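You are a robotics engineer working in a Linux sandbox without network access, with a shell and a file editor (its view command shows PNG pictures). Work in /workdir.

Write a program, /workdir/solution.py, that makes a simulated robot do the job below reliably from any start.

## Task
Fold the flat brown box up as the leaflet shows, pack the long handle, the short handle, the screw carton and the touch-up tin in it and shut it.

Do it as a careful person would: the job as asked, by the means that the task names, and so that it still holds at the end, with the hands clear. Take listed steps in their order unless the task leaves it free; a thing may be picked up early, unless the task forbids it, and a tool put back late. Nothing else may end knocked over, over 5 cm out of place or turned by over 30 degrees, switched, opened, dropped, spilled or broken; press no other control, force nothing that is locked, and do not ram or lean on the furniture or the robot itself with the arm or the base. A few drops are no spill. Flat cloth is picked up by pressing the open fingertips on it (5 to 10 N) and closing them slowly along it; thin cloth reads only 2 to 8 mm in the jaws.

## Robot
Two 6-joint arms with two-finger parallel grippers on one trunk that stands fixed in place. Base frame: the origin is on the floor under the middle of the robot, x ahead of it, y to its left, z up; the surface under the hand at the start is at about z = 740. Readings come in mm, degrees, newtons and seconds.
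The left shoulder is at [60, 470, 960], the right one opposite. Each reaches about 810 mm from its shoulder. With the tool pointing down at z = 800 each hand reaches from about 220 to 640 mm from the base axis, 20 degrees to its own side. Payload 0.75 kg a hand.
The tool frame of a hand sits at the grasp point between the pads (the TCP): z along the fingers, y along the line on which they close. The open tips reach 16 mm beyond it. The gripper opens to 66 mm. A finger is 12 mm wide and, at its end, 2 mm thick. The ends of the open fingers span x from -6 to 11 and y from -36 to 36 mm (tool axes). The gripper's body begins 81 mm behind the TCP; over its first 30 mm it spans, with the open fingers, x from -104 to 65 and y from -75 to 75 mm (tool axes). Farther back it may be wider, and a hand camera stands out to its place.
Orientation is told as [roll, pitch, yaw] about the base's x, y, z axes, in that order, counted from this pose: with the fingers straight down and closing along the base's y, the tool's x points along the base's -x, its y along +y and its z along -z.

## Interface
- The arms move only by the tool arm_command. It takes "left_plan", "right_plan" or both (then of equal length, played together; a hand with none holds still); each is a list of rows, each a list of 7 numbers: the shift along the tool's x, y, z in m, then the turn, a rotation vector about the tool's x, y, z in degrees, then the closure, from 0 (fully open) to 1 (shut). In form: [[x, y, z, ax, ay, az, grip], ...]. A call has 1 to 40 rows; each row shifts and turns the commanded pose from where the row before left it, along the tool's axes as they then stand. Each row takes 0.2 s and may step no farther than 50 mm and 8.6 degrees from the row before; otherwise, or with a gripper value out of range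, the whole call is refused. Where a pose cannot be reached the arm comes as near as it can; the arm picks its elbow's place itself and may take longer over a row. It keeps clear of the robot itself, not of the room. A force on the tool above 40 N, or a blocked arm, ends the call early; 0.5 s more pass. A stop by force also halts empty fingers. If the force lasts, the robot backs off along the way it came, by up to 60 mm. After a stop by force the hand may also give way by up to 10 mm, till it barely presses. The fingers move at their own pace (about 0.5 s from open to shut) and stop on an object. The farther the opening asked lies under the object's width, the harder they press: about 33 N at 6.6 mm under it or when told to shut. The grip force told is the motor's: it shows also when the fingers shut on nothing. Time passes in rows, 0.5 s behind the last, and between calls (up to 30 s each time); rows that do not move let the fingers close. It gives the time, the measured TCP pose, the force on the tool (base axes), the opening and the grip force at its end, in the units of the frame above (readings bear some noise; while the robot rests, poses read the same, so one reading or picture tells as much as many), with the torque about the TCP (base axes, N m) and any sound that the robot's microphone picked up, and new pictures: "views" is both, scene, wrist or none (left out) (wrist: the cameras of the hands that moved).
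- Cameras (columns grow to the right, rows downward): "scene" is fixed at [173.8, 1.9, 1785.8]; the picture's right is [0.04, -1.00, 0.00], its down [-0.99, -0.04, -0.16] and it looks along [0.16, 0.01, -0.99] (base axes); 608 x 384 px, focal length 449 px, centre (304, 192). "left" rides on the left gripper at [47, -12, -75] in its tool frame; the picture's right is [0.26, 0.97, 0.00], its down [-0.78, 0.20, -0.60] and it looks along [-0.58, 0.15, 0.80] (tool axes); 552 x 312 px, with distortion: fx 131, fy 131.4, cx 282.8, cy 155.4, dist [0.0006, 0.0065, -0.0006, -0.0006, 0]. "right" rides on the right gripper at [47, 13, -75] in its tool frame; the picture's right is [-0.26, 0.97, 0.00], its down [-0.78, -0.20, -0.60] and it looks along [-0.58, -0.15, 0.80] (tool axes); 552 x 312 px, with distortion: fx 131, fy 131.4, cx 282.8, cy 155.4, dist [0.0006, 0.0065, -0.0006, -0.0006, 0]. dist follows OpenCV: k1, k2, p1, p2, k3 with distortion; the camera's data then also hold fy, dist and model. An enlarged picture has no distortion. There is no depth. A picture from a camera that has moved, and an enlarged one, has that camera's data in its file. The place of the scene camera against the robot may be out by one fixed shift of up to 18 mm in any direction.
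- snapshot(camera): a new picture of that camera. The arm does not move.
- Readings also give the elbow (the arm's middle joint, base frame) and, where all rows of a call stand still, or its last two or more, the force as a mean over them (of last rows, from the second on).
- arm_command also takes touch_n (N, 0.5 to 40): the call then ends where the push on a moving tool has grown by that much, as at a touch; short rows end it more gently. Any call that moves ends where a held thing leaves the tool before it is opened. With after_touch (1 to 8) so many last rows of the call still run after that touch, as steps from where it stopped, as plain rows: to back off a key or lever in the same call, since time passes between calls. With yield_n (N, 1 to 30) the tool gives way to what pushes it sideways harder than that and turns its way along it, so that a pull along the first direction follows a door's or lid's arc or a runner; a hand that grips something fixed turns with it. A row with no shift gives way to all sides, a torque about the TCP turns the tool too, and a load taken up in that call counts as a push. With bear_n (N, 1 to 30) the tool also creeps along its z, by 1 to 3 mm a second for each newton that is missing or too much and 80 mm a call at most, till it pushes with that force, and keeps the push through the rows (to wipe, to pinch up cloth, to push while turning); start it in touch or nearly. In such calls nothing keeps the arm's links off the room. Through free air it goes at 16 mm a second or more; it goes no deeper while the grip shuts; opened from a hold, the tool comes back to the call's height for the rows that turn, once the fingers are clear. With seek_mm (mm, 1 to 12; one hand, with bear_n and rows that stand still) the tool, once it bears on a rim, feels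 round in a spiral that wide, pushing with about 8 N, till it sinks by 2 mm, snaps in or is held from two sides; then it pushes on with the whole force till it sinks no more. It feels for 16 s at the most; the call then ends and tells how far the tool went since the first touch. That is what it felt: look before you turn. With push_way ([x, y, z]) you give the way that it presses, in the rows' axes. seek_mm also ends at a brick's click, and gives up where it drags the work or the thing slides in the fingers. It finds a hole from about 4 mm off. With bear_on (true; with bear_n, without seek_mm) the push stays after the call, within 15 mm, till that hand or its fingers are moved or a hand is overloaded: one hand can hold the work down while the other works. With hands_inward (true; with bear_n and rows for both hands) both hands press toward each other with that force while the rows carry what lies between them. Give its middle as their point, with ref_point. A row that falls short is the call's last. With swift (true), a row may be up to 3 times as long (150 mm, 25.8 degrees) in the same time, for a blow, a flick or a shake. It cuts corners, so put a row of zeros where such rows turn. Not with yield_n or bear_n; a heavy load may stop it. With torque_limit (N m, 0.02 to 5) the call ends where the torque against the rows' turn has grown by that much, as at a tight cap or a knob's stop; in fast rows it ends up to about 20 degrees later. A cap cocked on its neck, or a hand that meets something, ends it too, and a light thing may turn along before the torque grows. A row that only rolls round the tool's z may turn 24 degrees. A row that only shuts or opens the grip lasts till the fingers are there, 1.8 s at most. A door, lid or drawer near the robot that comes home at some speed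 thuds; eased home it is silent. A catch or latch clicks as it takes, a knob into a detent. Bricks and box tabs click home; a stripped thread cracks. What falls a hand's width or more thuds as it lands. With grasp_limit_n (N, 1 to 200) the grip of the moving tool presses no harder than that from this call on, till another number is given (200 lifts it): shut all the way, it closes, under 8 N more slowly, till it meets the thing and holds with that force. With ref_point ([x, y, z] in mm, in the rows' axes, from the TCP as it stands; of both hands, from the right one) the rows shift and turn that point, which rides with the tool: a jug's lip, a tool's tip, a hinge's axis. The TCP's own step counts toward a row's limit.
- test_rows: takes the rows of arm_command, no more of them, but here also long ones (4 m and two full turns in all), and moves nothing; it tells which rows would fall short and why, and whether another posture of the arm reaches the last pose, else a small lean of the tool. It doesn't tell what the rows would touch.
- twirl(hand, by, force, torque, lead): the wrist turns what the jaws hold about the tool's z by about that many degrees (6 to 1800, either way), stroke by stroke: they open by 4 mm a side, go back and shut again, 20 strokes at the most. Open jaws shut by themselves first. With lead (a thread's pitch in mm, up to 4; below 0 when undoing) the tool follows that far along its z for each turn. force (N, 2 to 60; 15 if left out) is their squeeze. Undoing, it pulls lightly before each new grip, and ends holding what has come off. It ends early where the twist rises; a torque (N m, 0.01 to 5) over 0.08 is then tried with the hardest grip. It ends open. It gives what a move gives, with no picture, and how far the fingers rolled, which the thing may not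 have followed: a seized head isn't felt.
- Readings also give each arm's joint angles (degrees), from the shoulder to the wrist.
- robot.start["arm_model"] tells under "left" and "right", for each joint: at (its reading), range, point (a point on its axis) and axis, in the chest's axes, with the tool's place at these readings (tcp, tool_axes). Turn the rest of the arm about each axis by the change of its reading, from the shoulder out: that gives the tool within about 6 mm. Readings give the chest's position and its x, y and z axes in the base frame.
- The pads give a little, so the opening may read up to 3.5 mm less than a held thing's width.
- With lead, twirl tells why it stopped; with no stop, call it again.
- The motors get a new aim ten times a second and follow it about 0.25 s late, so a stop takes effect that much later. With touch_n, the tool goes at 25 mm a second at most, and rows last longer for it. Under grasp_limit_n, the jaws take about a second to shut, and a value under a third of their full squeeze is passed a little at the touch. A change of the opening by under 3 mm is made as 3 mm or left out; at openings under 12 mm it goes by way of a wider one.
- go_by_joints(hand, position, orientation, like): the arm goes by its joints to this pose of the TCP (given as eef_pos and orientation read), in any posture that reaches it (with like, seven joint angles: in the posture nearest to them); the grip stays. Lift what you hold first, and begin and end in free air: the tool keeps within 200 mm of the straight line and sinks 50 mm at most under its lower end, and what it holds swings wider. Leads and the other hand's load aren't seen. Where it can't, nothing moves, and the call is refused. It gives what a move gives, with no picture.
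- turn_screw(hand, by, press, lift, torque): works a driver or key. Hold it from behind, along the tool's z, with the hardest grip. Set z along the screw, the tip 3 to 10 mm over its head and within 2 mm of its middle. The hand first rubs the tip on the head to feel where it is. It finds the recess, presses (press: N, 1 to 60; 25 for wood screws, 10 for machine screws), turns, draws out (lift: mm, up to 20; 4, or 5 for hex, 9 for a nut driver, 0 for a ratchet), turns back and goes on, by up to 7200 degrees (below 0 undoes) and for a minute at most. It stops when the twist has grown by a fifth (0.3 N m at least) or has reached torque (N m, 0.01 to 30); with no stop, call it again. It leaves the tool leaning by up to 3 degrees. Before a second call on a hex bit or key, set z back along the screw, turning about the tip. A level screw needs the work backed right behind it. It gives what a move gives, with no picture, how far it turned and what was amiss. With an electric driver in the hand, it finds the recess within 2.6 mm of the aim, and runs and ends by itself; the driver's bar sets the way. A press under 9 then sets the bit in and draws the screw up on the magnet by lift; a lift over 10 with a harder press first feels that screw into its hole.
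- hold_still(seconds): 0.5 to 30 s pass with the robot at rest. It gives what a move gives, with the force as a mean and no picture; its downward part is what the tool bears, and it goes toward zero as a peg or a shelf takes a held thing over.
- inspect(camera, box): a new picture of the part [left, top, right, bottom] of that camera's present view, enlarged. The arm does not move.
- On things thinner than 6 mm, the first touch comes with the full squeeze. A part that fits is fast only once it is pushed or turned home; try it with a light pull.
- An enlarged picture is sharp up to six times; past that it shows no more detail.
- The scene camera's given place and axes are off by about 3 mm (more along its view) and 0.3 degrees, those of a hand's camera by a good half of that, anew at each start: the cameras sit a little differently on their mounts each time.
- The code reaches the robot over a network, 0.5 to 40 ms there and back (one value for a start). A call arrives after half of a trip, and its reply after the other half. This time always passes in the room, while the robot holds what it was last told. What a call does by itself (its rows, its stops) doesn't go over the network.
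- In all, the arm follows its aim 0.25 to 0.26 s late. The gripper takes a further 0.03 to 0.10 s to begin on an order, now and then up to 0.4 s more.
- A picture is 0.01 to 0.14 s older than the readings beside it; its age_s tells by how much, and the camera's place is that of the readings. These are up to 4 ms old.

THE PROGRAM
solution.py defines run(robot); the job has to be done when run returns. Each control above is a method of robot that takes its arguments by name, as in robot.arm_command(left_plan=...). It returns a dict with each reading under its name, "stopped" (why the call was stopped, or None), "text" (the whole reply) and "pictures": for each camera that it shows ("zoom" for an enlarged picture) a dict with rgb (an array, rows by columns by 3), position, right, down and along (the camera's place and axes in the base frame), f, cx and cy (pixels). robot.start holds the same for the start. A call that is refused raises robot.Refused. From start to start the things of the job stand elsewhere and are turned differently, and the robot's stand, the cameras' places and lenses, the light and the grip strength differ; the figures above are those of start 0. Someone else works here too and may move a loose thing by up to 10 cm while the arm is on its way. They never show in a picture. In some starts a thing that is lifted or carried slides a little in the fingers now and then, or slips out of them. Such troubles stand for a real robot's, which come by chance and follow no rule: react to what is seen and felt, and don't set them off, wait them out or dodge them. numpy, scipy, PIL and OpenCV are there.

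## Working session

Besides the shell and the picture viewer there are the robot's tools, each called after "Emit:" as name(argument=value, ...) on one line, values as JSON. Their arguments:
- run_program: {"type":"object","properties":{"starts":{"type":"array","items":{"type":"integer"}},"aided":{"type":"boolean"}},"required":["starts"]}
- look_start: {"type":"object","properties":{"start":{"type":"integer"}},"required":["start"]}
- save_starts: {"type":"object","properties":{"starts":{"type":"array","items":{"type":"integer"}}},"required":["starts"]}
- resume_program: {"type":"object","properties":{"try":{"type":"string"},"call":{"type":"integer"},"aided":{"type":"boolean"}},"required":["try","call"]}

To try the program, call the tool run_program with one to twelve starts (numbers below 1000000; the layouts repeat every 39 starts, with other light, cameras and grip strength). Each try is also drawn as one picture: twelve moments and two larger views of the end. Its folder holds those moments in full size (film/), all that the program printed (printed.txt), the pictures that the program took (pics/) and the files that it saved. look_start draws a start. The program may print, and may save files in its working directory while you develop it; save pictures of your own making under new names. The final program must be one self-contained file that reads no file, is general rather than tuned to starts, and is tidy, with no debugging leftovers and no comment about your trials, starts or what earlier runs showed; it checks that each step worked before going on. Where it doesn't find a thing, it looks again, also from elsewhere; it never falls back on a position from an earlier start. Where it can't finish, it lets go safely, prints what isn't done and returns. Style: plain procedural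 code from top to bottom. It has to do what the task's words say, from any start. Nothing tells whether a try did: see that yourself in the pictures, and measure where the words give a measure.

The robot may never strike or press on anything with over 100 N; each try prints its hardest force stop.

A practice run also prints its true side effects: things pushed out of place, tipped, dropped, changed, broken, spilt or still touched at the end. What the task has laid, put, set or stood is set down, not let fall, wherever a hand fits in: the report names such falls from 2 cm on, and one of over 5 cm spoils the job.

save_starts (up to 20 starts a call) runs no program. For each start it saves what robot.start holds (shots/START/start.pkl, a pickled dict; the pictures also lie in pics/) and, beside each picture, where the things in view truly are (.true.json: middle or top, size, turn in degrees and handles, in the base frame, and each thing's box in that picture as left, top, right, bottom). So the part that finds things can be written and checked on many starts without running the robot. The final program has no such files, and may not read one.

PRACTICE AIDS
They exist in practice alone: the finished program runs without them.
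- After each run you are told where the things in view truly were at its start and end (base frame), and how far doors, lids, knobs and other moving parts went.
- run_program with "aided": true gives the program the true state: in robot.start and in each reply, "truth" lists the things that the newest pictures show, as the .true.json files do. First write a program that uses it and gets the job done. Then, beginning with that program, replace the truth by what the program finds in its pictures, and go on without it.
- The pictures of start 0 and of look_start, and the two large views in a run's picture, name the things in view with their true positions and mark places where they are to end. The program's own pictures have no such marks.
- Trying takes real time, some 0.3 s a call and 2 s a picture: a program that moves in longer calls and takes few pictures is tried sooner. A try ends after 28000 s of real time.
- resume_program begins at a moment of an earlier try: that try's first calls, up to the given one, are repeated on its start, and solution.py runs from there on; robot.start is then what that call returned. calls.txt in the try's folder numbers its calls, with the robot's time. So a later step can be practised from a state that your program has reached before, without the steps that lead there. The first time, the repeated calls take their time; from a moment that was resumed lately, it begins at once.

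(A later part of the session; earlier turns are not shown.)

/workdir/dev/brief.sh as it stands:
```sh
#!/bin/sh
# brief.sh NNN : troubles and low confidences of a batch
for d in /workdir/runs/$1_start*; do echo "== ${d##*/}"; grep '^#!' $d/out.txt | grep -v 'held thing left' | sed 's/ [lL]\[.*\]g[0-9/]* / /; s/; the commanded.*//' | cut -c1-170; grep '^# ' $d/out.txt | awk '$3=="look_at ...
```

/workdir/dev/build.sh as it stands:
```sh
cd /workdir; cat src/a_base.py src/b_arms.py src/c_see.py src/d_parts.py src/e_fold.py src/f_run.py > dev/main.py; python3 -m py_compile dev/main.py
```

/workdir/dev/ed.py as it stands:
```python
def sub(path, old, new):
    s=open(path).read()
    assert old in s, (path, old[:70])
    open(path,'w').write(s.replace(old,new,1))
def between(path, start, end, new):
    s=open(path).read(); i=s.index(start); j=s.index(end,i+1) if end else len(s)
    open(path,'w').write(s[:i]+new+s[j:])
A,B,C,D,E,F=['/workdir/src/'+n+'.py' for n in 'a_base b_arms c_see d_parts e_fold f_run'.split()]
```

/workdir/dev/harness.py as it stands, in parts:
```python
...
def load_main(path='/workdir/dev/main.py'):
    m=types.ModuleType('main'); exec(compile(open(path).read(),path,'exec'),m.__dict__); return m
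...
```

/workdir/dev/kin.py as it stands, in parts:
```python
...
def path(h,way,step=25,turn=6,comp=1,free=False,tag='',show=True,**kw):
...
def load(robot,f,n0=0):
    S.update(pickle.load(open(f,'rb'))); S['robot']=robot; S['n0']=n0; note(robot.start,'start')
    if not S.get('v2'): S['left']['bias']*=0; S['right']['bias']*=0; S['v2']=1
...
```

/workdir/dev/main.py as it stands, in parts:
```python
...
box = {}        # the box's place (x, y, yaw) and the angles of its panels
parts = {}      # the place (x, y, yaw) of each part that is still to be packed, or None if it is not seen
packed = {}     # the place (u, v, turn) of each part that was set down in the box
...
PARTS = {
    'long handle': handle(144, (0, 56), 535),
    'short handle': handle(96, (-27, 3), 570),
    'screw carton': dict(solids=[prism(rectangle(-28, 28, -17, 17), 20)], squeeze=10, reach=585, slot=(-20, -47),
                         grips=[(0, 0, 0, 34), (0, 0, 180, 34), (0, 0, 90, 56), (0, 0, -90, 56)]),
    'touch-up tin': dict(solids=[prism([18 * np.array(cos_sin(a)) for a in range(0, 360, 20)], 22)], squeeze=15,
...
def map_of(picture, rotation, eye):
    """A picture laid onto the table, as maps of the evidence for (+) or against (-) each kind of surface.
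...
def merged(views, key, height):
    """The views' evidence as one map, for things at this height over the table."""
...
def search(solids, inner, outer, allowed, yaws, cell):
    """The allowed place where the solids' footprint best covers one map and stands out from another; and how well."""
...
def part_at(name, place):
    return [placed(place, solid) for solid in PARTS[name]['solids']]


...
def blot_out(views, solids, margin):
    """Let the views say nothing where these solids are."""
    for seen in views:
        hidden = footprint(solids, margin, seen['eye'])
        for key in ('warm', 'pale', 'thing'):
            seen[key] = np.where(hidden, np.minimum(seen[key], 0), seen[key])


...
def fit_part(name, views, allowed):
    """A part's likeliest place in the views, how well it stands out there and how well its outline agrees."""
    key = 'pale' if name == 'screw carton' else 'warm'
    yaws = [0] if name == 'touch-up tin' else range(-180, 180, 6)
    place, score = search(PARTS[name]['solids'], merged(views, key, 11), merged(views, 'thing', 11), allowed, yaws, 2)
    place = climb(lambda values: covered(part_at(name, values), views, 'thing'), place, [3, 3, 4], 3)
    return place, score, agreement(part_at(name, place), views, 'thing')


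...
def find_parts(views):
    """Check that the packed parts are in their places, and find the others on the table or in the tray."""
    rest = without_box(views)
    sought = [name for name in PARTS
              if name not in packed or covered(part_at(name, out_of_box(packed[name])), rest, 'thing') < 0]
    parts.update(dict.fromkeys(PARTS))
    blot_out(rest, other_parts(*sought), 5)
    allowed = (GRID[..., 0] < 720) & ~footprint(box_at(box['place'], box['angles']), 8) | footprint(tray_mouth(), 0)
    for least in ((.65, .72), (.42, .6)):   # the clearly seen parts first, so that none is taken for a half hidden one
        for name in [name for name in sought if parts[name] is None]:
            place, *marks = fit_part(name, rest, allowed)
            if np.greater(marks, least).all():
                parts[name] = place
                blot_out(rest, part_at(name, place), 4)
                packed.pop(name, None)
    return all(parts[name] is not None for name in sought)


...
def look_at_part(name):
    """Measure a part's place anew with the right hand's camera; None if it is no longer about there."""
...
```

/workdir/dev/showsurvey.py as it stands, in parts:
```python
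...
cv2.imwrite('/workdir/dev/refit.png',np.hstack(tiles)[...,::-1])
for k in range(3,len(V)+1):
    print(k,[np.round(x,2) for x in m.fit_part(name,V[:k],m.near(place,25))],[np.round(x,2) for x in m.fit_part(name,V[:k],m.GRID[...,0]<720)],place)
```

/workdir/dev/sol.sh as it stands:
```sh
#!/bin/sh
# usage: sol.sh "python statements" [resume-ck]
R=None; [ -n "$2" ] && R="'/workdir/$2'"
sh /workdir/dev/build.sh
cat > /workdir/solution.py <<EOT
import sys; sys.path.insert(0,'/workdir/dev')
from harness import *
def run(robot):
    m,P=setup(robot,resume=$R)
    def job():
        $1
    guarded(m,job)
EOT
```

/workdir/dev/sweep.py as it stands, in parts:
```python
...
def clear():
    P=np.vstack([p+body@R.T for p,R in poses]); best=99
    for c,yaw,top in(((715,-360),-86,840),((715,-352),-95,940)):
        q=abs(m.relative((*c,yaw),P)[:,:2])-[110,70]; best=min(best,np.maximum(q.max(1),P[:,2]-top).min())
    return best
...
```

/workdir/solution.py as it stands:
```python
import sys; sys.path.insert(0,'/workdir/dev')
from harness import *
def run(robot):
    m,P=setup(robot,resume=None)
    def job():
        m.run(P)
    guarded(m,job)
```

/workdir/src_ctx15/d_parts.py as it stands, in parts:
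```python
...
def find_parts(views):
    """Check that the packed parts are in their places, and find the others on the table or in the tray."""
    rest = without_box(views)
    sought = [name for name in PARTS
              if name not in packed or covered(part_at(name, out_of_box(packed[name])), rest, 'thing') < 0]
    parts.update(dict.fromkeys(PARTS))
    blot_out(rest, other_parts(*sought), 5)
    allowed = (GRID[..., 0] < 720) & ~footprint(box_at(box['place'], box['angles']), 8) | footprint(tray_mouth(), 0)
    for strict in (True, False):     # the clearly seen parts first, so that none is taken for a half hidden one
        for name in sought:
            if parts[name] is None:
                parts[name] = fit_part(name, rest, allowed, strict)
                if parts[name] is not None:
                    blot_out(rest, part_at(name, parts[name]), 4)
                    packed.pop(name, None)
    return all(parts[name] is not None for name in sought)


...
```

```bash
cd /workdir; cp src_ctx15/d_parts.py src/d_parts.py; cat > /tmp/e2.py <<'EOF'
from ed import *
sub(D, '''    place, score = search(PARTS[name]['solids'], merged(views, key, 11), merged(views, 'thing', 11), allowed, yaws, 2)
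''', '''    around = merged(views, 'thing', 11)
    if key == 'warm':   # nothing on the robot looks like brass, so brass counts even where shadow hides what is round it
        around -= (1 - abs(around)) / 2
    place, score = search(PARTS[name]['solids'], merged(views, key, 11), around, allowed, yaws, 2)
''')
sub(D, '''    """Check that the packed parts are in their places, and find the others on the table or in the tray."""
''', '''    """Check the packed parts, and find the others on the table or in the tray. Tells if all are seen clearly."""
''')
sub(D, '''    for strict in (True, False):     # the clearly seen parts first, so that none is taken for a half hidden one
        for name in sought:
            if parts[name] is None:
                parts[name] = fit_part(name, rest, allowed, strict)
                if parts[name] is not None:
                    blot_out(rest, part_at(name, parts[name]), 4)
                    packed.pop(name, None)
    return all(parts[name] is not None for name in sought)
''', '''    for strict in (True, False):     # the clearly seen parts first, so that none is taken for a half hidden one
        sought = [name for name in sought if parts[name] is None]
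        for name in sought:
            parts[name] = fit_part(name, rest, allowed, strict)
            if parts[name] is not None:
                blot_out(rest, part_at(name, parts[name]), 4)
                packed.pop(name, None)
    return not sought
''')
EOF
PYTHONPATH=dev python3 /tmp/e2.py && sh dev/build.sh; awk 'length>120' dev/main.py
cat > dev/lookreg.py <<'EOF'
"replay stored close looks at parts"
import sys,glob,pickle,os; sys.path.insert(0,'/workdir/dev')
from harness import *
import cv2
from multiprocessing import Pool
def one(run):
    cv2.setNumThreads(1); m=load_main(); out=[]; D=pickle.load(open(run+'/data.pkl','rb'))
    for i,r in enumerate(D):
        if r['kind']!='look_at_part' or r['args'][0] not in r['T']: continue
        n=r['args'][0]; t=r['T'][n]; m.box.update(r['before']); m.parts.update(r['parts']); old=r['parts'][n]; m.packed.clear()
        before=D[i-1]['parts'].get(n)
        m.parts[n]=old if old is not None else before
        if m.parts[n] is None: continue
        m.view=lambda *a: m.map_of(*r['shots'][0]); m.look_at_part(n); new=m.parts[n]
        if (old is None)!=(new is None) or old is not None and abs(old-new).max()>2: out.append(f"{run} {r['n']} {n} old {old} new {new} true {t['centre']} {t['yaw']}")
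        elif old is None: out.append(f"{run} {r['n']} {n} both None; believed {before} true {t['centre']}")
    return out
if __name__=='__main__':
    runs=[os.path.dirname(p) for p in sorted(glob.glob('runs/*/data.pkl')) if p[5:8]>=sys.argv[1]]
    with Pool(2) as p:
        for o in p.imap(one,runs[::-1]):
            for l in o: print(l,flush=True)
EOF
timeout 560 python3 dev/lookreg.py 097
```

```text
    if key == 'warm':   # nothing on the robot looks like brass, so brass counts even where shadow hides what is round it
runs/104_start250 574 short handle old None new [ 217.5 -225.5  -90. ] true [222.0, -222.0, 748.0] -90.0
runs/103_start250 652 short handle old None new [ 219.5 -223.   -92. ] true [222.0, -222.0, 748.0] -90.0
runs/103_start250 805 short handle old None new [ 217. -224.  -90.] true [222.0, -222.0, 748.0] -90.0
runs/097_start224 410 short handle old None new [ 424.9    2.5 -181.5] true [418.0, -2.0, 751.0] 178.0
runs/097_start224 434 short handle old None new [ 424.9    2.1 -180. ] true [418.0, -2.0, 751.0] 178.0
runs/097_start224 458 short handle old None new [ 425.2    1.8 -181.5] true [418.0, -2.0, 751.0] 178.0
runs/097_start224 482 short handle old None new [ 424.9    1.8 -181. ] true [418.0, -2.0, 751.0] 178.0
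runs/097_start224 536 short handle old None new [ 425.6    3.2 -180. ] true [419.0, -2.0, 751.0] 178.0
runs/097_start224 560 short handle old None new [ 425.2    2.9 -180. ] true [419.0, -2.0, 751.0] 178.0
runs/097_start224 584 short handle old None new [ 424.5    2.9 -180. ] true [419.0, -2.0, 751.0] 178.0
runs/097_start224 608 short handle old None new [ 425.6    2.9 -180. ] true [419.0, -2.0, 751.0] 178.0
```

```bash
cd /workdir; PYTHONPATH=dev python3 - <<'EOF'
from ed import *
sub(D, "# nothing on the robot looks like brass, so brass counts even where shadow hides what is round it", "# nothing on the robot looks like brass, so brass counts even with deep shadow round it")
EOF
sh dev/sol.sh "m.run(P)"; awk 'length>120' dev/main.py
```

```text
(no output)
```

Emit:
run_program(starts=[244,250,283,286,272,320], aided=true)

```text
start 244: the program ran to its end; ended at 1147 s after 481 calls; force stops 0; side effects: none; picture: runs/105_start244/film.png
truly, at the start (base frame, mm): flat brown box middle [279.0, 131.0, 741.0], turned -20.0 degrees; long handle middle [227.0, -133.0, 748.0], turned 15.0 degrees; flat brown box inside top [280.0, 132.0, 743.0], turned -20.0 degrees; short handle middle [375.0, -159.0, 748.0], turned 99.0 degrees; screw carton middle [520.0, -169.0, 750.0], turned -21.0 degrees; touch-up tin middle [371.0, -315.0, 751.0], turned 135.0 degrees; flat brown box right side middle [397.0, 87.0, 741.0], turned to 0.0 degrees (shut 90.0, open 0.0); flat brown box right front ear middle [356.0, -23.0, 741.0], turned to -0.0 degrees (shut 90.0, open 0.0); flat brown box front wall middle [239.0, 22.0, 741.0], turned to -0.0 degrees (shut 90.0, open 0.0); flat brown box wall top middle [229.0, -4.0, 741.0], turned to -0.0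 degrees (shut 90.0, open 0.0); flat brown box right back ear middle [437.0, 195.0, 741.0], turned to 0.0 degrees (shut 90.0, open 0.0); flat brown box back wall middle [319.0, 239.0, 741.0], turned to -0.0 degrees (shut 90.0, open 0.0); flat brown box inner wall middle [220.0, -29.0, 741.0], turned to 0.0 degrees (shut 90.0, open 0.0); leaflet middle [622.0, 131.0, 873.0], turned -89.0 degrees; flat brown box left side middle [161.0, 174.0, 741.0], turned to 0.0 degrees (shut 90.0, open 0.0); flat brown box left back ear middle [201.0, 282.0, 741.0], turned to 0.0 degrees (shut 90.0, open 0.0)
truly, at the end (base frame, mm): flat brown box middle [383.0, -64.0, 741.0], turned 1.0 degrees; flat brown box inside top [383.0, -62.0, 743.0], turned 1.0 degrees; flat brown box wall top middle [384.0, -152.0, 790.0], turned to 86.7 degrees (shut 90.0, open 0.0); flat brown box front wall middle [384.0, -156.0, 766.0], turned to 89.4 degrees (shut 90.0, open 0.0); flat brown box lid flap middle [384.0, -144.0, 770.0], turned to 87.7 degrees (shut 90.0, open 0.0); flat brown box inner wall middle [384.0, -148.0, 766.0], turned to 92.4 degrees (shut 90.0, open 0.0); flat brown box right front ear middle [456.0, -151.0, 766.0], turned to 89.6 degrees (shut 90.0, open 0.0); flat brown box lid middle [383.0, -57.0, 789.0], turned to 92.1 degrees (shut 90.0, open 0.0); flat brown box left lid wing middle [287.0, -61.0, 771.0], turned to 93.4 degrees (shut 90.0, open 0.0); flat brown box right lid wing middle [477.0, -59.0, 771.0], turned to 97.8 degrees (shut 90.0, open 0.0); flat brown box left side middle [282.0, -65.0, 766.0], turned to 91.6 degrees (shut 90.0, open 0.0); flat brown box right side middle [484.0, -62.0, 766.0], turned to 89.6 degrees (shut 90.0, open 0.0); leaflet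 middle [629.0, 130.0, 873.0], turned -90.0 degrees; flat brown box back wall middle [382.0, 29.0, 766.0], turned to 88.0 degrees (shut 90.0, open 0.0); flat brown box right back ear middle [456.0, 23.0, 766.0], turned to 94.4 degrees (shut 90.0, open 0.0); flat brown box left back ear middle [308.0, 21.0, 765.0], turned to 96.1 degrees (shut 90.0, open 0.0)
truly, parts that move: flat brown box right side turns from 90 (shut) to 0 (open) degrees: 0 at the start, 0 to 144.5 on the way, 89.6 at the end; flat brown box right front ear turns from 90 (shut) to 0 (open) degrees: -0 at the start, -17.6 to 149.3 on the way, 89.6 at the end; flat brown box front wall turns from 90 (shut) to 0 (open) degrees: -0 at the start, -0 to 90.6 on the way, 89.4 at the end; flat brown box wall top turns from 90 (shut) to 0 (open) degrees: -0 at the start, -0 to 97.9 on the way, 86.7 at the end; flat brown box right back ear turns from 90 (shut) to 0 (open) degrees: 0 at the start, -17.8 to 172 on the way, 94.4 at the end; flat brown box back wall turns from 90 (shut) to 0 (open) degrees: -0 at the start, -3.3 to 90.7 on the way, 88 at the end; flat brown box inner wall turns from 90 (shut) to 0 (open) degrees: 0 at the start, 0 to 109 on the way, 92.4 at the end; flat brown box left side turns from 90 (shut) to 0 (open) degrees: 0 at the start, 0 to 148.3 on the way, 91.6 at the end

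start 250: the program ran to its end; ended at 1085 s after 796 calls; force stops 0; side effects: none; picture: runs/105_start250/film.png
truly, at the start (base frame, mm): flat brown box middle [434.0, 152.0, 741.0], turned -10.0 degrees; long handle middle [465.0, -144.0, 748.0], turned -118.0 degrees; flat brown box inside top [435.0, 154.0, 743.0], turned -10.0 degrees; short handle middle [222.0, -222.0, 748.0], turned -90.0 degrees; screw carton middle [366.0, -347.0, 750.0], turned -125.0 degrees; touch-up tin middle [563.0, -168.0, 751.0], turned 94.0 degrees; flat brown box left front ear middle [290.0, 59.0, 741.0], turned to -0.0 degrees (shut 90.0, open 0.0); flat brown box front wall middle [414.0, 38.0, 741.0], turned to -0.0 degrees (shut 90.0, open 0.0); flat brown box wall top middle [409.0, 11.0, 741.0], turned to -0.0 degrees (shut 90.0, open 0.0); flat brown box inner wall middle [404.0, -15.0, 741.0], turned to 0.0 degrees (shut 90.0, open 0.0); flat brown box left side middle [311.0, 175.0, 741.0], turned to 0.0 degrees (shut 90.0, open 0.0); flat brown box right front ear middle [537.0, 14.0, 741.0], turned to -0.0 degrees (shut 90.0, open 0.0); flat brown box right side middle [558.0, 130.0, 741.0], turned to 0.0 degrees (shut 90.0, open 0.0); flat brown box left back ear middle [331.0, 288.0, 741.0], turned to 0.0 degrees (shut 90.0, open 0.0); flat brown box back wall middle [455.0, 266.0, 741.0], turned to -0.0 degrees (shut 90.0, open 0.0); flat brown box right back ear middle [578.0, 243.0, 741.0], turned to 0.0 degrees (shut 90.0, open 0.0)
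truly, at the end (base frame, mm): flat brown box middle [399.0, -36.0, 741.0], turned -1.0 degrees; flat brown box inside top [399.0, -34.0, 743.0], turned -1.0 degrees; flat brown box wall top middle [397.0, -124.0, 790.0], turned to 85.6 degrees (shut 90.0, open 0.0); flat brown box front wall middle [396.0, -128.0, 766.0], turned to 89.4 degrees (shut 90.0, open 0.0); flat brown box inner wall middle [397.0, -121.0, 766.0], turned to 93.5 degrees (shut 90.0, open 0.0); flat brown box lid flap middle [397.0, -117.0, 763.0], turned to 88.4 degrees (shut 90.0, open 0.0); flat brown box lid middle [399.0, -31.0, 786.0], turned to 91.8 degrees (shut 90.0, open 0.0); flat brown box right lid wing middle [493.0, -36.0, 768.0], turned to 97.8 degrees (shut 90.0, open 0.0); flat brown box right side middle [500.0, -38.0, 766.0], turned to 89.4 degrees (shut 90.0, open 0.0); flat brown box left lid wing middle [303.0, -32.0, 767.0], turned to 93.0 degrees (shut 90.0, open 0.0); flat brown box left side middle [298.0, -34.0, 766.0], turned to 91.5 degrees (shut 90.0, open 0.0); flat brown box back wall middle [401.0, 55.0, 766.0], turned to 90.3 degrees (shut 90.0, open 0.0); flat brown box left back ear middle [327.0, 54.0, 765.0], turned to 90.0 degrees (shut 90.0, open 0.0); flat brown box right back ear middle [475.0, 51.0, 766.0], turned to 89.8 degrees (shut 90.0, open 0.0); packed carton middle [715.0, -352.0, 890.0], turned -95.0 degrees; packed carton middle [715.0, -360.0, 790.0], turned -86.0 degrees
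truly, parts that move: flat brown box left front ear turns from 90 (shut) to 0 (open) degrees: -0 at the start, -25.7 to 154.9 on the way, 89.6 at the end; flat brown box front wall turns from 90 (shut) to 0 (open) degrees: -0 at the start, -0 to 90.6 on the way, 89.4 at the end; flat brown box wall top turns from 90 (shut) to 0 (open) degrees: -0 at the start, -0 to 89.2 on the way, 85.6 at the end; flat brown box inner wall turns from 90 (shut) to 0 (open) degrees: 0 at the start, 0 to 111.6 on the way, 93.5 at the end; flat brown box left side turns from 90 (shut) to 0 (open) degrees: 0 at the start, 0 to 147.5 on the way, 91.5 at the end; flat brown box right front ear turns from 90 (shut) to 0 (open) degrees: -0 at the start, -31 to 149.8 on the way, 89.6 at the end; flat brown box right side turns from 90 (shut) to 0 (open) degrees: 0 at the start, 0 to 147.7 on the way, 89.4 at the end; flat brown box left back ear turns from 90 (shut) to 0 (open) degrees: 0 at the start, -26 to 172 on the way, 90 at the end

start 283: the program ran to its end; ended at 1221 s after 521 calls; force stops 0; side effects: none; picture: runs/105_start283/film.png
truly, at the start (base frame, mm): flat brown box middle [279.0, 131.0, 741.0], turned -20.0 degrees; long handle middle [227.0, -133.0, 748.0], turned 15.0 degrees; flat brown box inside top [279.0, 132.0, 743.0], turned -20.0 degrees; short handle middle [375.0, -159.0, 748.0], turned 99.0 degrees; screw carton middle [520.0, -169.0, 750.0], turned -21.0 degrees; touch-up tin middle [371.0, -315.0, 751.0], turned 135.0 degrees; flat brown box front wall middle [239.0, 22.0, 741.0], turned to -0.0 degrees (shut 90.0, open 0.0); flat brown box wall top middle [229.0, -3.0, 741.0], turned to -0.0 degrees (shut 90.0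, open 0.0); flat brown box inner wall middle [220.0, -29.0, 741.0], turned to 0.0 degrees (shut 90.0, open 0.0); flat brown box right front ear middle [356.0, -23.0, 741.0], turned to -0.0 degrees (shut 90.0, open 0.0); flat brown box right side middle [397.0, 87.0, 741.0], turned to 0.0 degrees (shut 90.0, open 0.0); flat brown box left side middle [161.0, 174.0, 741.0], turned to 0.0 degrees (shut 90.0, open 0.0); flat brown box back wall middle [319.0, 239.0, 741.0], turned to -0.0 degrees (shut 90.0, open 0.0); flat brown box right back ear middle [436.0, 196.0, 741.0], turned to 0.0 degrees (shut 90.0, open 0.0); packed carton middle [715.0, -352.0, 890.0], turned -95.0 degrees; flat brown box left back ear middle [201.0, 282.0, 741.0], turned to 0.0 degrees (shut 90.0, open 0.0)
truly, at the end (base frame, mm): flat brown box middle [379.0, -59.0, 741.0], turned 0.0 degrees; flat brown box inside top [379.0, -57.0, 743.0], turned 0.0 degrees; flat brown box wall top middle [379.0, -147.0, 790.0], turned to 85.8 degrees (shut 90.0, open 0.0); flat brown box lid flap middle [379.0, -139.0, 771.0], turned to 88.1 degrees (shut 90.0, open 0.0); flat brown box front wall middle [379.0, -151.0, 766.0], turned to 89.4 degrees (shut 90.0, open 0.0); flat brown box inner wall middle [379.0, -143.0, 766.0], turned to 93.3 degrees (shut 90.0, open 0.0); flat brown box lid middle [379.0, -52.0, 790.0], turned to 91.6 degrees (shut 90.0, open 0.0); flat brown box left lid wing middle [283.0, -56.0, 771.0], turned to 93.1 degrees (shut 90.0, open 0.0); flat brown box right lid wing middle [473.0, -55.0, 772.0], turned to 98.1 degrees (shut 90.0, open 0.0); flat brown box left side middle [278.0, -59.0, 766.0], turned to 91.5 degrees (shut 90.0, open 0.0); flat brown box right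 side middle [481.0, -59.0, 766.0], turned to 89.7 degrees (shut 90.0, open 0.0); flat brown box back wall middle [379.0, 34.0, 766.0], turned to 88.0 degrees (shut 90.0, open 0.0); leaflet middle [629.0, 130.0, 873.0], turned -89.0 degrees; flat brown box right back ear middle [454.0, 27.0, 766.0], turned to 94.6 degrees (shut 90.0, open 0.0); flat brown box left back ear middle [305.0, 26.0, 765.0], turned to 96.3 degrees (shut 90.0, open 0.0); packed carton middle [715.0, -352.0, 890.0], turned -95.0 degrees
truly, parts that move: flat brown box front wall turns from 90 (shut) to 0 (open) degrees: -0 at the start, -0 to 90.6 on the way, 89.4 at the end; flat brown box wall top turns from 90 (shut) to 0 (open) degrees: -0 at the start, -0 to 97.3 on the way, 85.8 at the end; flat brown box inner wall turns from 90 (shut) to 0 (open) degrees: 0 at the start, 0 to 109.2 on the way, 93.3 at the end; flat brown box right front ear turns from 90 (shut) to 0 (open) degrees: -0 at the start, -19.1 to 149.1 on the way, 89.6 at the end; flat brown box right side turns from 90 (shut) to 0 (open) degrees: 0 at the start, 0 to 145.1 on the way, 89.7 at the end; flat brown box left side turns from 90 (shut) to 0 (open) degrees: 0 at the start, 0 to 147.1 on the way, 91.5 at the end; flat brown box back wall turns from 90 (shut) to 0 (open) degrees: -0 at the start, -6 to 90.8 on the way, 88 at the end; flat brown box right back ear turns from 90 (shut) to 0 (open) degrees: 0 at the start, -19.3 to 172 on the way, 94.6 at the end

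start 286: the program ran to its end; ended at 1087 s after 445 calls; force stops 0; side effects: none; picture: runs/105_start286/film.png
truly, at the start (base frame, mm): flat brown box middle [319.0, 203.0, 741.0], turned 32.0 degrees; long handle middle [278.0, -63.0, 748.0], turned 15.0 degrees; flat brown box inside top [319.0, 205.0, 743.0], turned 32.0 degrees; short handle middle [230.0, -184.0, 748.0], turned 162.0 degrees; screw carton middle [414.0, -130.0, 750.0], turned 3.0 degrees; touch-up tin middle [430.0, -223.0, 751.0], turned 43.0 degrees; flat brown box front wall middle [381.0, 105.0, 741.0], turned to -0.0 degrees (shut 90.0, open 0.0); flat brown box wall top middle [395.0, 82.0, 741.0], turned to -0.0 degrees (shut 90.0, open 0.0); flat brown box inner wall middle [410.0, 59.0, 741.0], turned to -0.0 degrees (shut 90.0, open 0.0); flat brown box left front ear middle [275.0, 37.0, 741.0], turned to -0.0 degrees (shut 90.0, open 0.0); flat brown box left side middle [213.0, 137.0, 741.0], turned to 0.0 degrees (shut 90.0, open 0.0); flat brown box right front ear middle [488.0, 170.0, 741.0], turned to -0.0 degrees (shut 90.0, open 0.0); flat brown box right side middle [426.0, 270.0, 741.0], turned to 0.0 degrees (shut 90.0, open 0.0); flat brown box back wall middle [258.0, 301.0, 741.0], turned to -0.0 degrees (shut 90.0, open 0.0); flat brown box left back ear middle [152.0, 234.0, 741.0], turned to 0.0 degrees (shut 90.0, open 0.0); flat brown box right back ear middle [365.0, 367.0, 741.0], turned to 0.0 degrees (shut 90.0, open 0.0)
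truly, at the end (base frame, mm): flat brown box middle [397.0, -62.0, 741.0], turned -4.0 degrees; flat brown box inside top [397.0, -61.0, 743.0], turned -4.0 degrees; touch-up tin middle [454.0, -88.0, 754.0], turned 35.0 degrees; flat brown box wall top middle [391.0, -151.0, 790.0], turned to 82.0 degrees (shut 90.0, open 0.0); flat brown box front wall middle [391.0, -154.0, 766.0], turned to 89.5 degrees (shut 90.0, open 0.0); flat brown box lid flap middle [392.0, -143.0, 770.0], turned to 87.8 degrees (shut 90.0, open 0.0); flat brown box inner wall middle [391.0, -147.0, 767.0], turned to 97.1 degrees (shut 90.0, open 0.0); flat brown box lid middle [397.0, -56.0, 789.0], turned to 92.0 degrees (shut 90.0, open 0.0); flat brown box right lid wing middle [491.0, -65.0, 771.0], turned to 98.0 degrees (shut 90.0, open 0.0); flat brown box right side middle [498.0, -69.0, 766.0], turned to 89.6 degrees (shut 90.0, open 0.0); flat brown box left lid wing middle [301.0, -53.0, 771.0], turned to 92.7 degrees (shut 90.0, open 0.0); flat brown box left side middle [296.0, -56.0, 766.0], turned to 91.5 degrees (shut 90.0, open 0.0); flat brown box back wall middle [403.0, 30.0, 766.0], turned to 88.0 degrees (shut 90.0, open 0.0); packed carton middle [715.0, -252.0, 890.0], turned -95.0 degrees; flat brown box left back ear middle [328.0, 27.0, 765.0], turned to 96.7 degrees (shut 90.0, open 0.0); flat brown box right back ear middle [477.0, 19.0, 766.0], turned to 94.4 degrees (shut 90.0, open 0.0)
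truly, parts that move: flat brown box front wall turns from 90 (shut) to 0 (open) degrees: -0 at the start, -0 to 90.6 on the way, 89.5 at the end; flat brown box wall top turns from 90 (shut) to 0 (open) degrees: -0 at the start, -0 to 85.2 on the way, 82 at the end; flat brown box inner wall turns from 90 (shut) to 0 (open) degrees: -0 at the start, -0 to 110.7 on the way, 97.1 at the end; flat brown box left front ear turns from 90 (shut) to 0 (open) degrees: -0 at the start, -28.1 to 160.4 on the way, 89.6 at the end; flat brown box left side turns from 90 (shut) to 0 (open) degrees: 0 at the start, 0 to 148.7 on the way, 91.5 at the end; flat brown box right front ear turns from 90 (shut) to 0 (open) degrees: -0 at the start, -20.3 to 148.6 on the way, 89.6 at the end; flat brown box right side turns from 90 (shut) to 0 (open) degrees: 0 at the start, 0 to 145.6 on the way, 89.6 at the end; flat brown box back wall turns from 90 (shut) to 0 (open) degrees: -0 at the start, -6.9 to 90.8 on the way, 88 at the end

start 272: the program ran to its end; ended at 1325 s after 555 calls; force stops 0; side effects: none; picture: runs/105_start272/film.png
truly, at the start (base frame, mm): flat brown box middle [378.0, 200.0, 741.0], turned 14.0 degrees; long handle middle [440.0, -78.0, 748.0], turned -163.0 degrees; flat brown box inside top [378.0, 201.0, 743.0], turned 14.0 degrees; short handle middle [301.0, -162.0, 748.0], turned -171.0 degrees; screw carton middle [603.0, -135.0, 750.0], turned -174.0 degrees; touch-up tin middle [421.0, -178.0, 751.0], turned 112.0 degrees; flat brown box left side middle [256.0, 168.0, 741.0], turned to 0.0 degrees (shut 90.0, open 0.0); flat brown box front wall middle [407.0, 87.0, 741.0], turned to -0.0 degrees (shut 90.0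, open 0.0); flat brown box left front ear middle [286.0, 55.0, 741.0], turned to -0.0 degrees (shut 90.0, open 0.0); flat brown box wall top middle [414.0, 61.0, 741.0], turned to -0.0 degrees (shut 90.0, open 0.0); flat brown box inner wall middle [420.0, 35.0, 741.0], turned to 0.0 degrees (shut 90.0, open 0.0); flat brown box back wall middle [350.0, 312.0, 741.0], turned to -0.0 degrees (shut 90.0, open 0.0); flat brown box left back ear middle [228.0, 280.0, 741.0], turned to 0.0 degrees (shut 90.0, open 0.0); flat brown box right side middle [500.0, 231.0, 741.0], turned to 0.0 degrees (shut 90.0, open 0.0); flat brown box right front ear middle [529.0, 117.0, 741.0], turned to -0.0 degrees (shut 90.0, open 0.0); flat brown box lid middle [322.0, 419.0, 741.0], turned to 0.0 degrees (shut 90.0, open 0.0)
truly, at the end (base frame, mm): flat brown box middle [408.0, -52.0, 741.0], turned -3.0 degrees; long handle middle [409.0, 0.0, 751.0], turned 177.0 degrees; flat brown box inside top [408.0, -51.0, 743.0], turned -3.0 degrees; short handle middle [382.0, -51.0, 751.0], turned -4.0 degrees; screw carton middle [603.0, -135.0, 750.0], turned -174.0 degrees; touch-up tin middle [465.0, -76.0, 754.0], turned 18.0 degrees; flat brown box lid flap middle [425.0, 268.0, 760.0], turned to 67.1 degrees (shut 90.0, open 0.0); flat brown box left lid wing middle [325.0, 182.0, 761.0], turned to 95.7 degrees (shut 90.0, open 0.0); flat brown box lid middle [420.0, 174.0, 742.0], turned to -0.9 degrees (shut 90.0, open 0.0); flat brown box right lid wing middle [515.0, 172.0, 761.0], turned to 97.7 degrees (shut 90.0, open 0.0); packed carton middle [765.0, -302.0, 890.0], turned -95.0 degrees; flat brown box back wall middle [414.0, 63.0, 742.0], turned to 0.8 degrees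 (shut 90.0, open 0.0); flat brown box left back ear middle [338.0, 37.0, 765.0], turned to 96.1 degrees (shut 90.0, open 0.0); flat brown box wall top middle [403.0, -141.0, 790.0], turned to 87.8 degrees (shut 90.0, open 0.0); flat brown box right back ear middle [487.0, 29.0, 766.0], turned to 94.9 degrees (shut 90.0, open 0.0); leaflet middle [689.0, 146.0, 873.0], turned -103.0 degrees
truly, parts that move: flat brown box left side turns from 90 (shut) to 0 (open) degrees: 0 at the start, 0 to 148.2 on the way, 91.6 at the end; flat brown box front wall turns from 90 (shut) to 0 (open) degrees: -0 at the start, -0 to 90.6 on the way, 89.4 at the end; flat brown box left front ear turns from 90 (shut) to 0 (open) degrees: -0 at the start, -27.4 to 156.9 on the way, 89.6 at the end; flat brown box wall top turns from 90 (shut) to 0 (open) degrees: -0 at the start, -0 to 92 on the way, 87.8 at the end; flat brown box inner wall turns from 90 (shut) to 0 (open) degrees: 0 at the start, 0 to 110.1 on the way, 91.4 at the end; flat brown box back wall turns from 90 (shut) to 0 (open) degrees: -0 at the start, -0.7 to 21.1 on the way, 0.8 at the end; flat brown box left back ear turns from 90 (shut) to 0 (open) degrees: 0 at the start, -27.7 to 172 on the way, 96.1 at the end; flat brown box right side turns from 90 (shut) to 0 (open) degrees: 0 at the start, 0 to 144.6 on the way, 89.1 at the end

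start 320: the program ran to its end; ended at 1080 s after 448 calls; force stops 0; side effects: none; picture: runs/105_start320/film.png
truly, at the start (base frame, mm): flat brown box middle [405.0, 210.0, 741.0], turned 26.0 degrees; long handle middle [368.0, -108.0, 748.0], turned -139.0 degrees; flat brown box inside top [404.0, 212.0, 743.0], turned 26.0 degrees; short handle middle [391.0, -306.0, 748.0], turned -168.0 degrees; screw carton middle [545.0, -50.0, 750.0], turned 141.0 degrees; touch-up tin middle [659.0, -137.0, 751.0], turned -151.0 degrees; flat brown box left side middle [292.0, 155.0, 741.0], turned to 0.0 degrees (shut 90.0, open 0.0); flat brown box front wall middle [455.0, 106.0, 741.0], turned to -0.0 degrees (shut 90.0, open 0.0); flat brown box back wall middle [354.0, 314.0, 741.0], turned to -0.0 degrees (shut 90.0, open 0.0); flat brown box left front ear middle [343.0, 50.0, 741.0], turned to -0.0 degrees (shut 90.0, open 0.0); flat brown box wall top middle [467.0, 81.0, 741.0], turned to -0.0 degrees (shut 90.0, open 0.0); flat brown box left back ear middle [242.0, 259.0, 741.0], turned to 0.0 degrees (shut 90.0, open 0.0); flat brown box inner wall middle [479.0, 57.0, 741.0], turned to -0.0 degrees (shut 90.0, open 0.0); flat brown box right side middle [518.0, 265.0, 741.0], turned to 0.0 degrees (shut 90.0, open 0.0); flat brown box right front ear middle [569.0, 159.0, 741.0], turned to -0.0 degrees (shut 90.0, open 0.0); flat brown box right back ear middle [467.0, 369.0, 741.0], turned to 0.0 degrees (shut 90.0, open 0.0)
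truly, at the end (base frame, mm): flat brown box middle [404.0, -62.0, 741.0], turned -3.0 degrees; long handle middle [407.0, -7.0, 751.0], turned 177.0 degrees; flat brown box inside top [404.0, -60.0, 743.0], turned -3.0 degrees; flat brown box wall top middle [400.0, -150.0, 790.0], turned to 83.3 degrees (shut 90.0, open 0.0); flat brown box front wall middle [400.0, -154.0, 766.0], turned to 89.4 degrees (shut 90.0, open 0.0); flat brown box lid flap middle [400.0, -142.0, 770.0], turned to 87.9 degrees (shut 90.0, open 0.0); flat brown box inner wall middle [400.0, -146.0, 767.0], turned to 95.7 degrees (shut 90.0, open 0.0); flat brown box lid middle [404.0, -55.0, 790.0], turned to 91.8 degrees (shut 90.0, open 0.0); flat brown box right lid wing middle [498.0, -63.0, 771.0], turned to 98.3 degrees (shut 90.0, open 0.0); flat brown box right side middle [505.0, -67.0, 766.0], turned to 89.6 degrees (shut 90.0, open 0.0); flat brown box left lid wing middle [308.0, -54.0, 771.0], turned to 92.2 degrees (shut 90.0, open 0.0); flat brown box left side middle [303.0, -57.0, 766.0], turned to 91.1 degrees (shut 90.0, open 0.0); flat brown box back wall middle [408.0, 31.0, 766.0], turned to 88.0 degrees (shut 90.0, open 0.0); flat brown box left back ear middle [334.0, 27.0, 765.0], turned to 95.9 degrees (shut 90.0, open 0.0); flat brown box right back ear middle [483.0, 20.0, 766.0], turned to 94.8 degrees (shut 90.0, open 0.0); leaflet middle [731.0, 267.0, 873.0], turned -76.0 degrees
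truly, parts that move: flat brown box left side turns from 90 (shut) to 0 (open) degrees: 0 at the start, 0 to 147.3 on the way, 91.1 at the end; flat brown box front wall turns from 90 (shut) to 0 (open) degrees: -0 at the start, -0 to 90.6 on the way, 89.4 at the end; flat brown box back wall turns from 90 (shut) to 0 (open) degrees: -0 at the start, -1.1 to 90.7 on the way, 88 at the end; flat brown box left front ear turns from 90 (shut) to 0 (open) degrees: -0 at the start, -25.1 to 158.4 on the way, 89.6 at the end; flat brown box wall top turns from 90 (shut) to 0 (open) degrees: -0 at the start, -0 to 87.4 on the way, 83.3 at the end; flat brown box left back ear turns from 90 (shut) to 0 (open) degrees: 0 at the start, -25.3 to 172 on the way, 95.9 at the end; flat brown box inner wall turns from 90 (shut) to 0 (open) degrees: -0 at the start, -0 to 111.2 on the way, 95.7 at the end; flat brown box right side turns from 90 (shut) to 0 (open) degrees: 0 at the start, 0 to 145.6 on the way, 89.6 at the end
```

```bash
cd /workdir; sh dev/brief.sh 105; grep '^#' runs/105_start272/out.txt | grep -n 'survey\|look_at_part\|#!\|calib' | cut -c1-220 | head -50
```

```text
== 105_start244
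#! The box is folded, packed and shut.
263:0.84 
== 105_start250
#! The box is folded, packed and shut.

== 105_start272
#! Moving the screw carton: the right hand cannot reach that far
#! Moving the screw carton: the right hand cannot reach that far
#! Moving the screw carton: the screw carton is not where it was
#! Moving the screw carton: the screw carton is not where it was
#! Moving the screw carton: the right hand cannot go that way
#! Stopped: could not pack the screw carton. Not done: packing the parts, shutting the lid.

== 105_start283
#! The box is folded, packed and shut.
521:0.83 
== 105_start286
#! The box is folded, packed and shut.

== 105_start320
#! The box is folded, packed and shut.

2:# 27 calibrate 9s True [373.7 198.4 14.3] err[-4.5 -1.3 0.0]  sure 1.00 [-0.2 0.4 -0.4 0.6 1.8 -1.7] [1.3 0.6 -0.5 -3.1 0.7 -1.3] scene[-12 -9 -6]
3:# 36 survey 27s long [437 -76]err[-3 2 0]z748 short[298 -160]err[-2 2 1]z748 screw[604 -128]err[1 7 2]z750 touch[419 -175]err[-2 3 0]z751 edge182
4:# 40 look_at_part 2s long [435 -76]err[-5 2 0]z748
5:# 50 look_at_part 3s short[298 -160]err[-3 2 0]z748
6:# 60 look_at_part 0s touch[418 -178]err[-3 -0 0]z751
10:# 101 calibrate 7s True [388.9 49.4 1.1] err[-6.6 -0.2 0.0]  sure 1.00 [-0.1 0.1 -0.1 0.5 1.8 -1.6] [1.5 0.3 -0.1 -3.2 0.5 -1.2] scene[-14 -10 -6]
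22:#! 214 roll_front  L[100 37 32]e[-1 1 -1]F[-3 2 2]g2/32 R[57 -78 43]e[-2 -0 2]F[-8 -6 1]g33 T=79 I=54 stopped in row 6 (right hand): the held thing left the tool; the commanded pose is now the measured one
23:#! 216 roll_front  L[100 37 32]e[-1 1 -2]F[-2 3 5]g2/34 R[59 -81 37]e[0 -0 0]F[-6 -5 2]g25/3 nS=89 F=88 nfe=90 T=90 I=61 stopped in row 6 (right hand): the held thing left the tool; the commanded pose is now the measu
36:# 342 survey 27s long [420 -399]err[-2 3 0]z748 short[328 -219]err[-4 4 2]z748 screw[600 -130]err[-2 5 -59]z750 touch[423 -216]err[-3 6 0]z751 edge178
37:# 346 look_at_part 2s long [420 -401]err[-2 1 0]z748
41:# 365 look_at_part 2s short[326 -222]err[-6 1 0]z748
45:# 385 look_at_part 2s screw[597 -130]err[-6 5 -2]z750
46:#! Moving the screw carton: the right hand cannot reach that far
48:# 405 survey 15s screw[599 -132]err[-4 3 -60]z750 touch[423 -216]err[-3 6 0]z751 edge179
49:# 410 look_at_part 2s screw[596 -130]err[-6 5 -2]z750
50:#! Moving the screw carton: the right hand cannot reach that far
52:# 430 survey 15s screw[600 -130]err[-3 5 -60]z750 touch[424 -216]err[-2 6 0]z751 edge179
53:# 434 look_at_part 2s screw None
54:#! Moving the screw carton: the screw carton is not where it was
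56:# 454 survey 14s screw[600 -132]err[-2 4 -62]z750 touch[423 -216]err[-3 6 0]z751 edge179
57:# 458 look_at_part 2s screw None
58:#! Moving the screw carton: the screw carton is not where it was
60:# 478 survey 13s screw None touch[423 -216]err[-3 6 0]z751 edge179
61:# 482 look_at_part 0s touch[422 -221]err[-4 1 0]z751
65:# 508 survey 15s screw[602 -130]err[-1 5 -56]z750 edge179
66:# 513 look_at_part 2s screw[596 -132]err[-6 4 -1]z750
67:#! Moving the screw carton: the right hand cannot go that way
69:# 533 survey 12s screw None edge179
70:# 544 survey 13s screw None edge179
71:# 555 survey 12s screw None edge179
72:#! Stopped: could not pack the screw carton. Not done: packing the parts, shutting the lid.
```

```bash
cd /workdir; sed -i "s/^for k in range(3,len(V)+1):/for k in ():/" dev/showsurvey.py; python3 dev/showsurvey.py 105_start272 342 'screw carton'; sed -n '/^# 365/,/^# 434/p' runs/105_start272/out.txt | cut -c1-190 | grep -v 'survey  l\|stand_back'
```

```text
# 365 look_at_part 2s short[326 -222]err[-6 1 0]z748
366 pick_up  l[-15 329 245]e[2 -0 8]F[-1 0 -0]g66 R[-68 -187 19]e[2 -1 1]F[2 2 3]g38 
367 pick_up  l[-15 329 245]e[2 -1 8]F[-0 0 0]g66 R[-70 -188 19]e[0 -3 -1]F[0 1 -0]g16/20 
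368 pick_up  l[-15 329 245]e[2 -1 8]F[0 0 1]g66 R[-69 -187 57]e[1 -2 -4]F[-0 -1 -8]g16/21 
369 lower_into_box  l[-15 329 245]e[2 -1 8]F[-1 0 0]g66 R[-26 -166 60]e[-0 -2 -1]F[-7 -4 -1]g16/21 
370 lower_into_box  l[-15 329 245]e[2 -1 8]F[1 -0 0]g66 R[-24 -166 94]e[-0 -3 -4]F[-1 -0 -9]g16/21 
371 lower_into_box  l[-15 329 245]e[2 -1 8]F[-0 0 1]g66 R[-27 -32 68]e[-3 -2 -2]F[2 2 -0]g16/21 
# 373 glance_at_box 1s [0.0 -0.8 0.0] err[-4.8 -0.7 0.2] sure 0.99
374 lower_into_box  l[-14 329 245]e[2 -1 8]F[-1 0 0]g66 R[-25 12 22]e[-1 -3 -1]F[2 1 6]g16/20 
# 376 glance_at_box 1s [0.0 -0.5 0.0] err[-4.8 -0.4 0.2] sure 0.99
377 release  l[-14 329 245]e[2 -1 8]F[0 0 0]g66 R[-24 14 108]e[0 -1 -2]F[1 0 -5]g25 
# 381 look_at_box 2s [403.0 -52.5 -3.0] err[-7.5 -0.3 -0.5] I91/98 fbe95/104 sure 0.98
384 pick_up  l[-15 332 245]e[2 1 7]F[0 -1 1]g66 R[198 -75 100]e[2 -2 1]F[-11 -6 2]g66 
# 385 look_at_part 2s screw[597 -130]err[-6 5 -2]z750
#! Moving the screw carton: the right hand cannot reach that far
386 let_go  l[-15 332 245]e[2 1 7]F[0 1 -0]g66 R[199 -75 101]e[2 -1 1]F[-8 -5 2]g66 
387 let_go  l[-15 332 245]e[2 1 7]F[0 -0 -0]g66 R[199 -74 101]e[2 -1 1]F[-8 -5 1]g66 
388 let_go  l[-15 332 245]e[2 1 7]F[0 -0 0]g66 R[197 -75 129]e[1 -2 -1]F[1 -1 -5]g66 
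389 let_go  l[-15 332 245]e[2 1 7]F[-1 0 0]g66 R[198 -74 159]e[1 -1 -0]F[1 -1 -6]g66 
390 let_go  l[-15 332 245]e[2 1 7]F[0 1 0]g66 R[197 -74 199]e[1 -0 -1]F[0 0 -6]g66 
# 394 look_at_box 2s [403.8 -52.5 -2.8] err[-6.7 -0.3 -0.3] I91/98 nbe96/90 fbe95/104 sure 0.97
# 405 survey 15s screw[599 -132]err[-4 3 -60]z750 touch[423 -216]err[-3 6 0]z751 edge179
408 pick_up  l[-15 332 245]e[2 1 7]F[0 0 -0]g66 R[194 -77 99]e[-0 -0 -0]F[-11 -6 3]g66 
409 pick_up  l[-15 332 245]e[2 1 7]F[1 -0 -0]g66 R[194 -76 99]e[-0 0 -0]F[-11 -5 3]g66 
# 410 look_at_part 2s screw[596 -130]err[-6 5 -2]z750
#! Moving the screw carton: the right hand cannot reach that far
411 let_go  l[-15 332 245]e[2 1 7]F[1 0 -0]g66 R[195 -76 100]e[0 0 -0]F[-8 -4 2]g66 
412 let_go  l[-15 332 245]e[2 1 7]F[-0 -0 0]g66 R[195 -76 100]e[0 0 -0]F[-8 -4 2]g66 
413 let_go  l[-15 332 245]e[2 1 7]F[0 1 0]g66 R[194 -76 129]e[-0 -0 -0]F[-1 -1 -6]g66 
414 let_go  l[-15 332 245]e[2 1 7]F[1 0 -0]g66 R[194 -76 158]e[-0 0 -2]F[2 1 -5]g66 
415 let_go  l[-15 332 245]e[2 1 7]F[1 -0 0]g66 R[197 -76 199]e[2 0 -1]F[-1 -0 -6]g66 
# 419 look_at_box 2s [403.5 -52.2 -2.9] err[-7.0 -0.0 -0.4] I91/98 nbe96/89 fbe95/105 sure 0.96
# 430 survey 15s screw[600 -130]err[-3 5 -60]z750 touch[424 -216]err[-2 6 0]z751 edge179
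433 pick_up  l[-14 331 244]e[2 0 6]F[-2 1 1]g66 R[199 -71 100]e[1 -1 0]F[-10 -5 2]g66 
# 434 look_at_part 2s screw None
```

View /workdir/dev/refit.png

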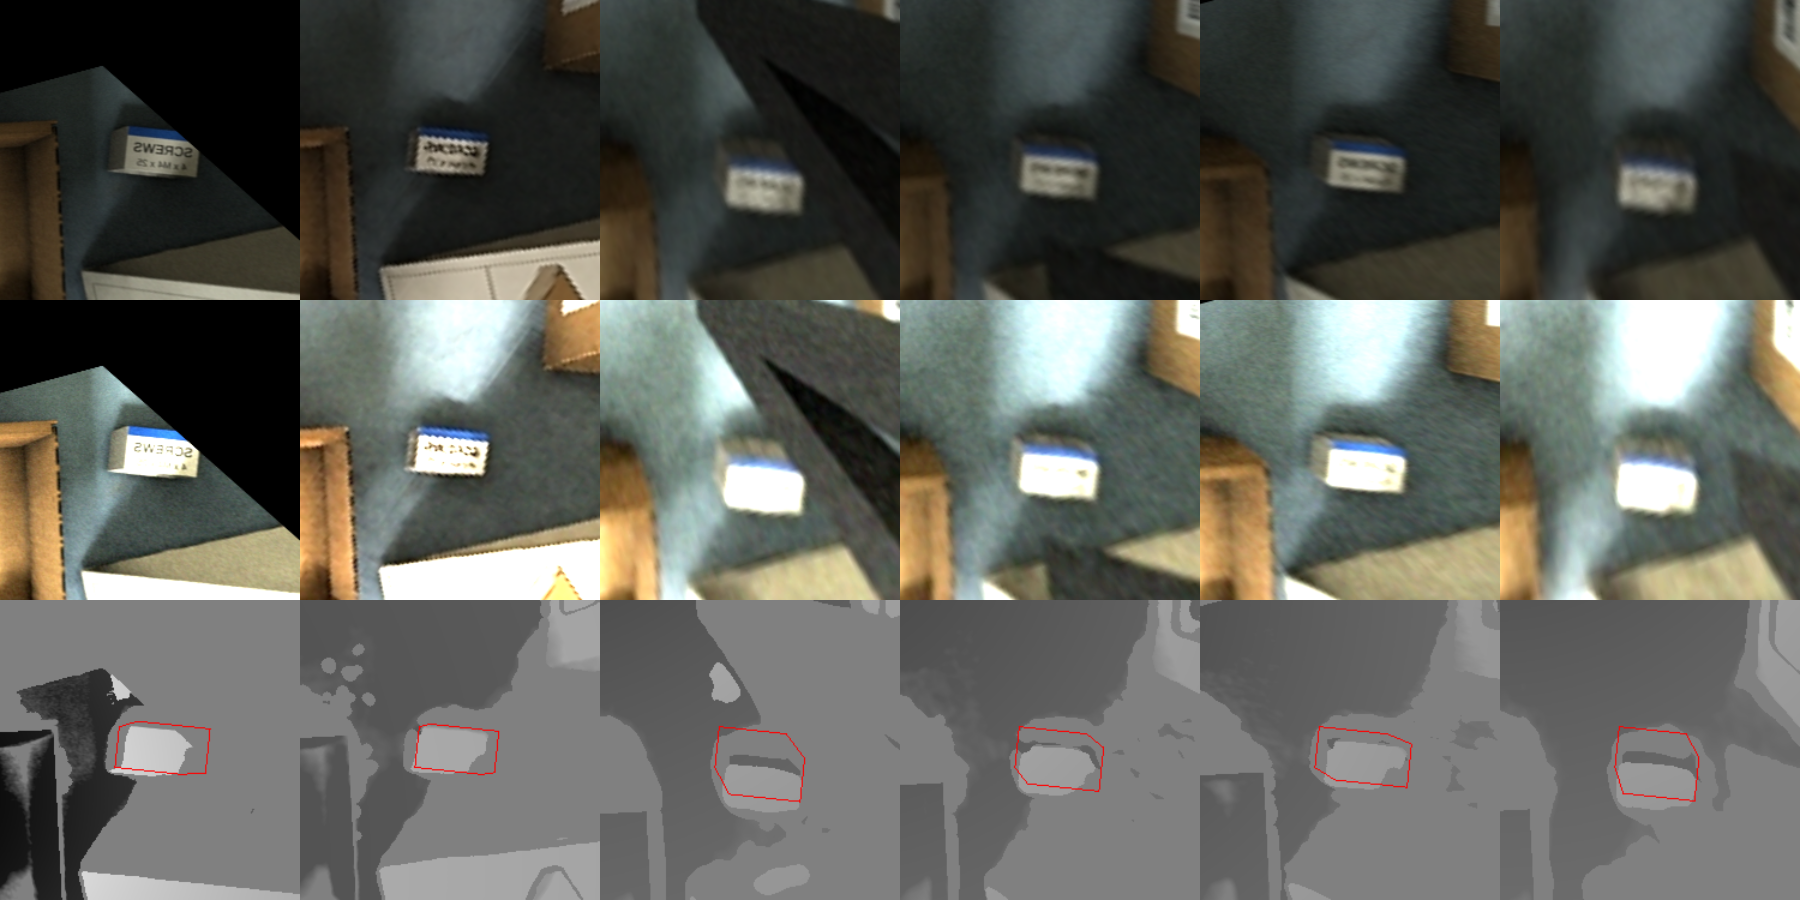

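```bash
cd /workdir; python3 dev/showpart.py 105_start272 385 434 458 513
```

```text
385 [ 600.5 -130.   -53. ] [ 596.5 -129.5 -168. ] 0.88 0.9 0.29
434 [ 600.  -130.4  -53.5] [ 600.5 -129.5 -174. ] 0.4 1.0 0.76
458 [ 600.5 -131.5  -56. ] [ 594.5 -139.5  -78. ] 0.4 0.84 0.82
513 [ 601.8 -130.2  -50. ] [ 596.5 -131.5 -174. ] 0.89 0.91 0.29
```

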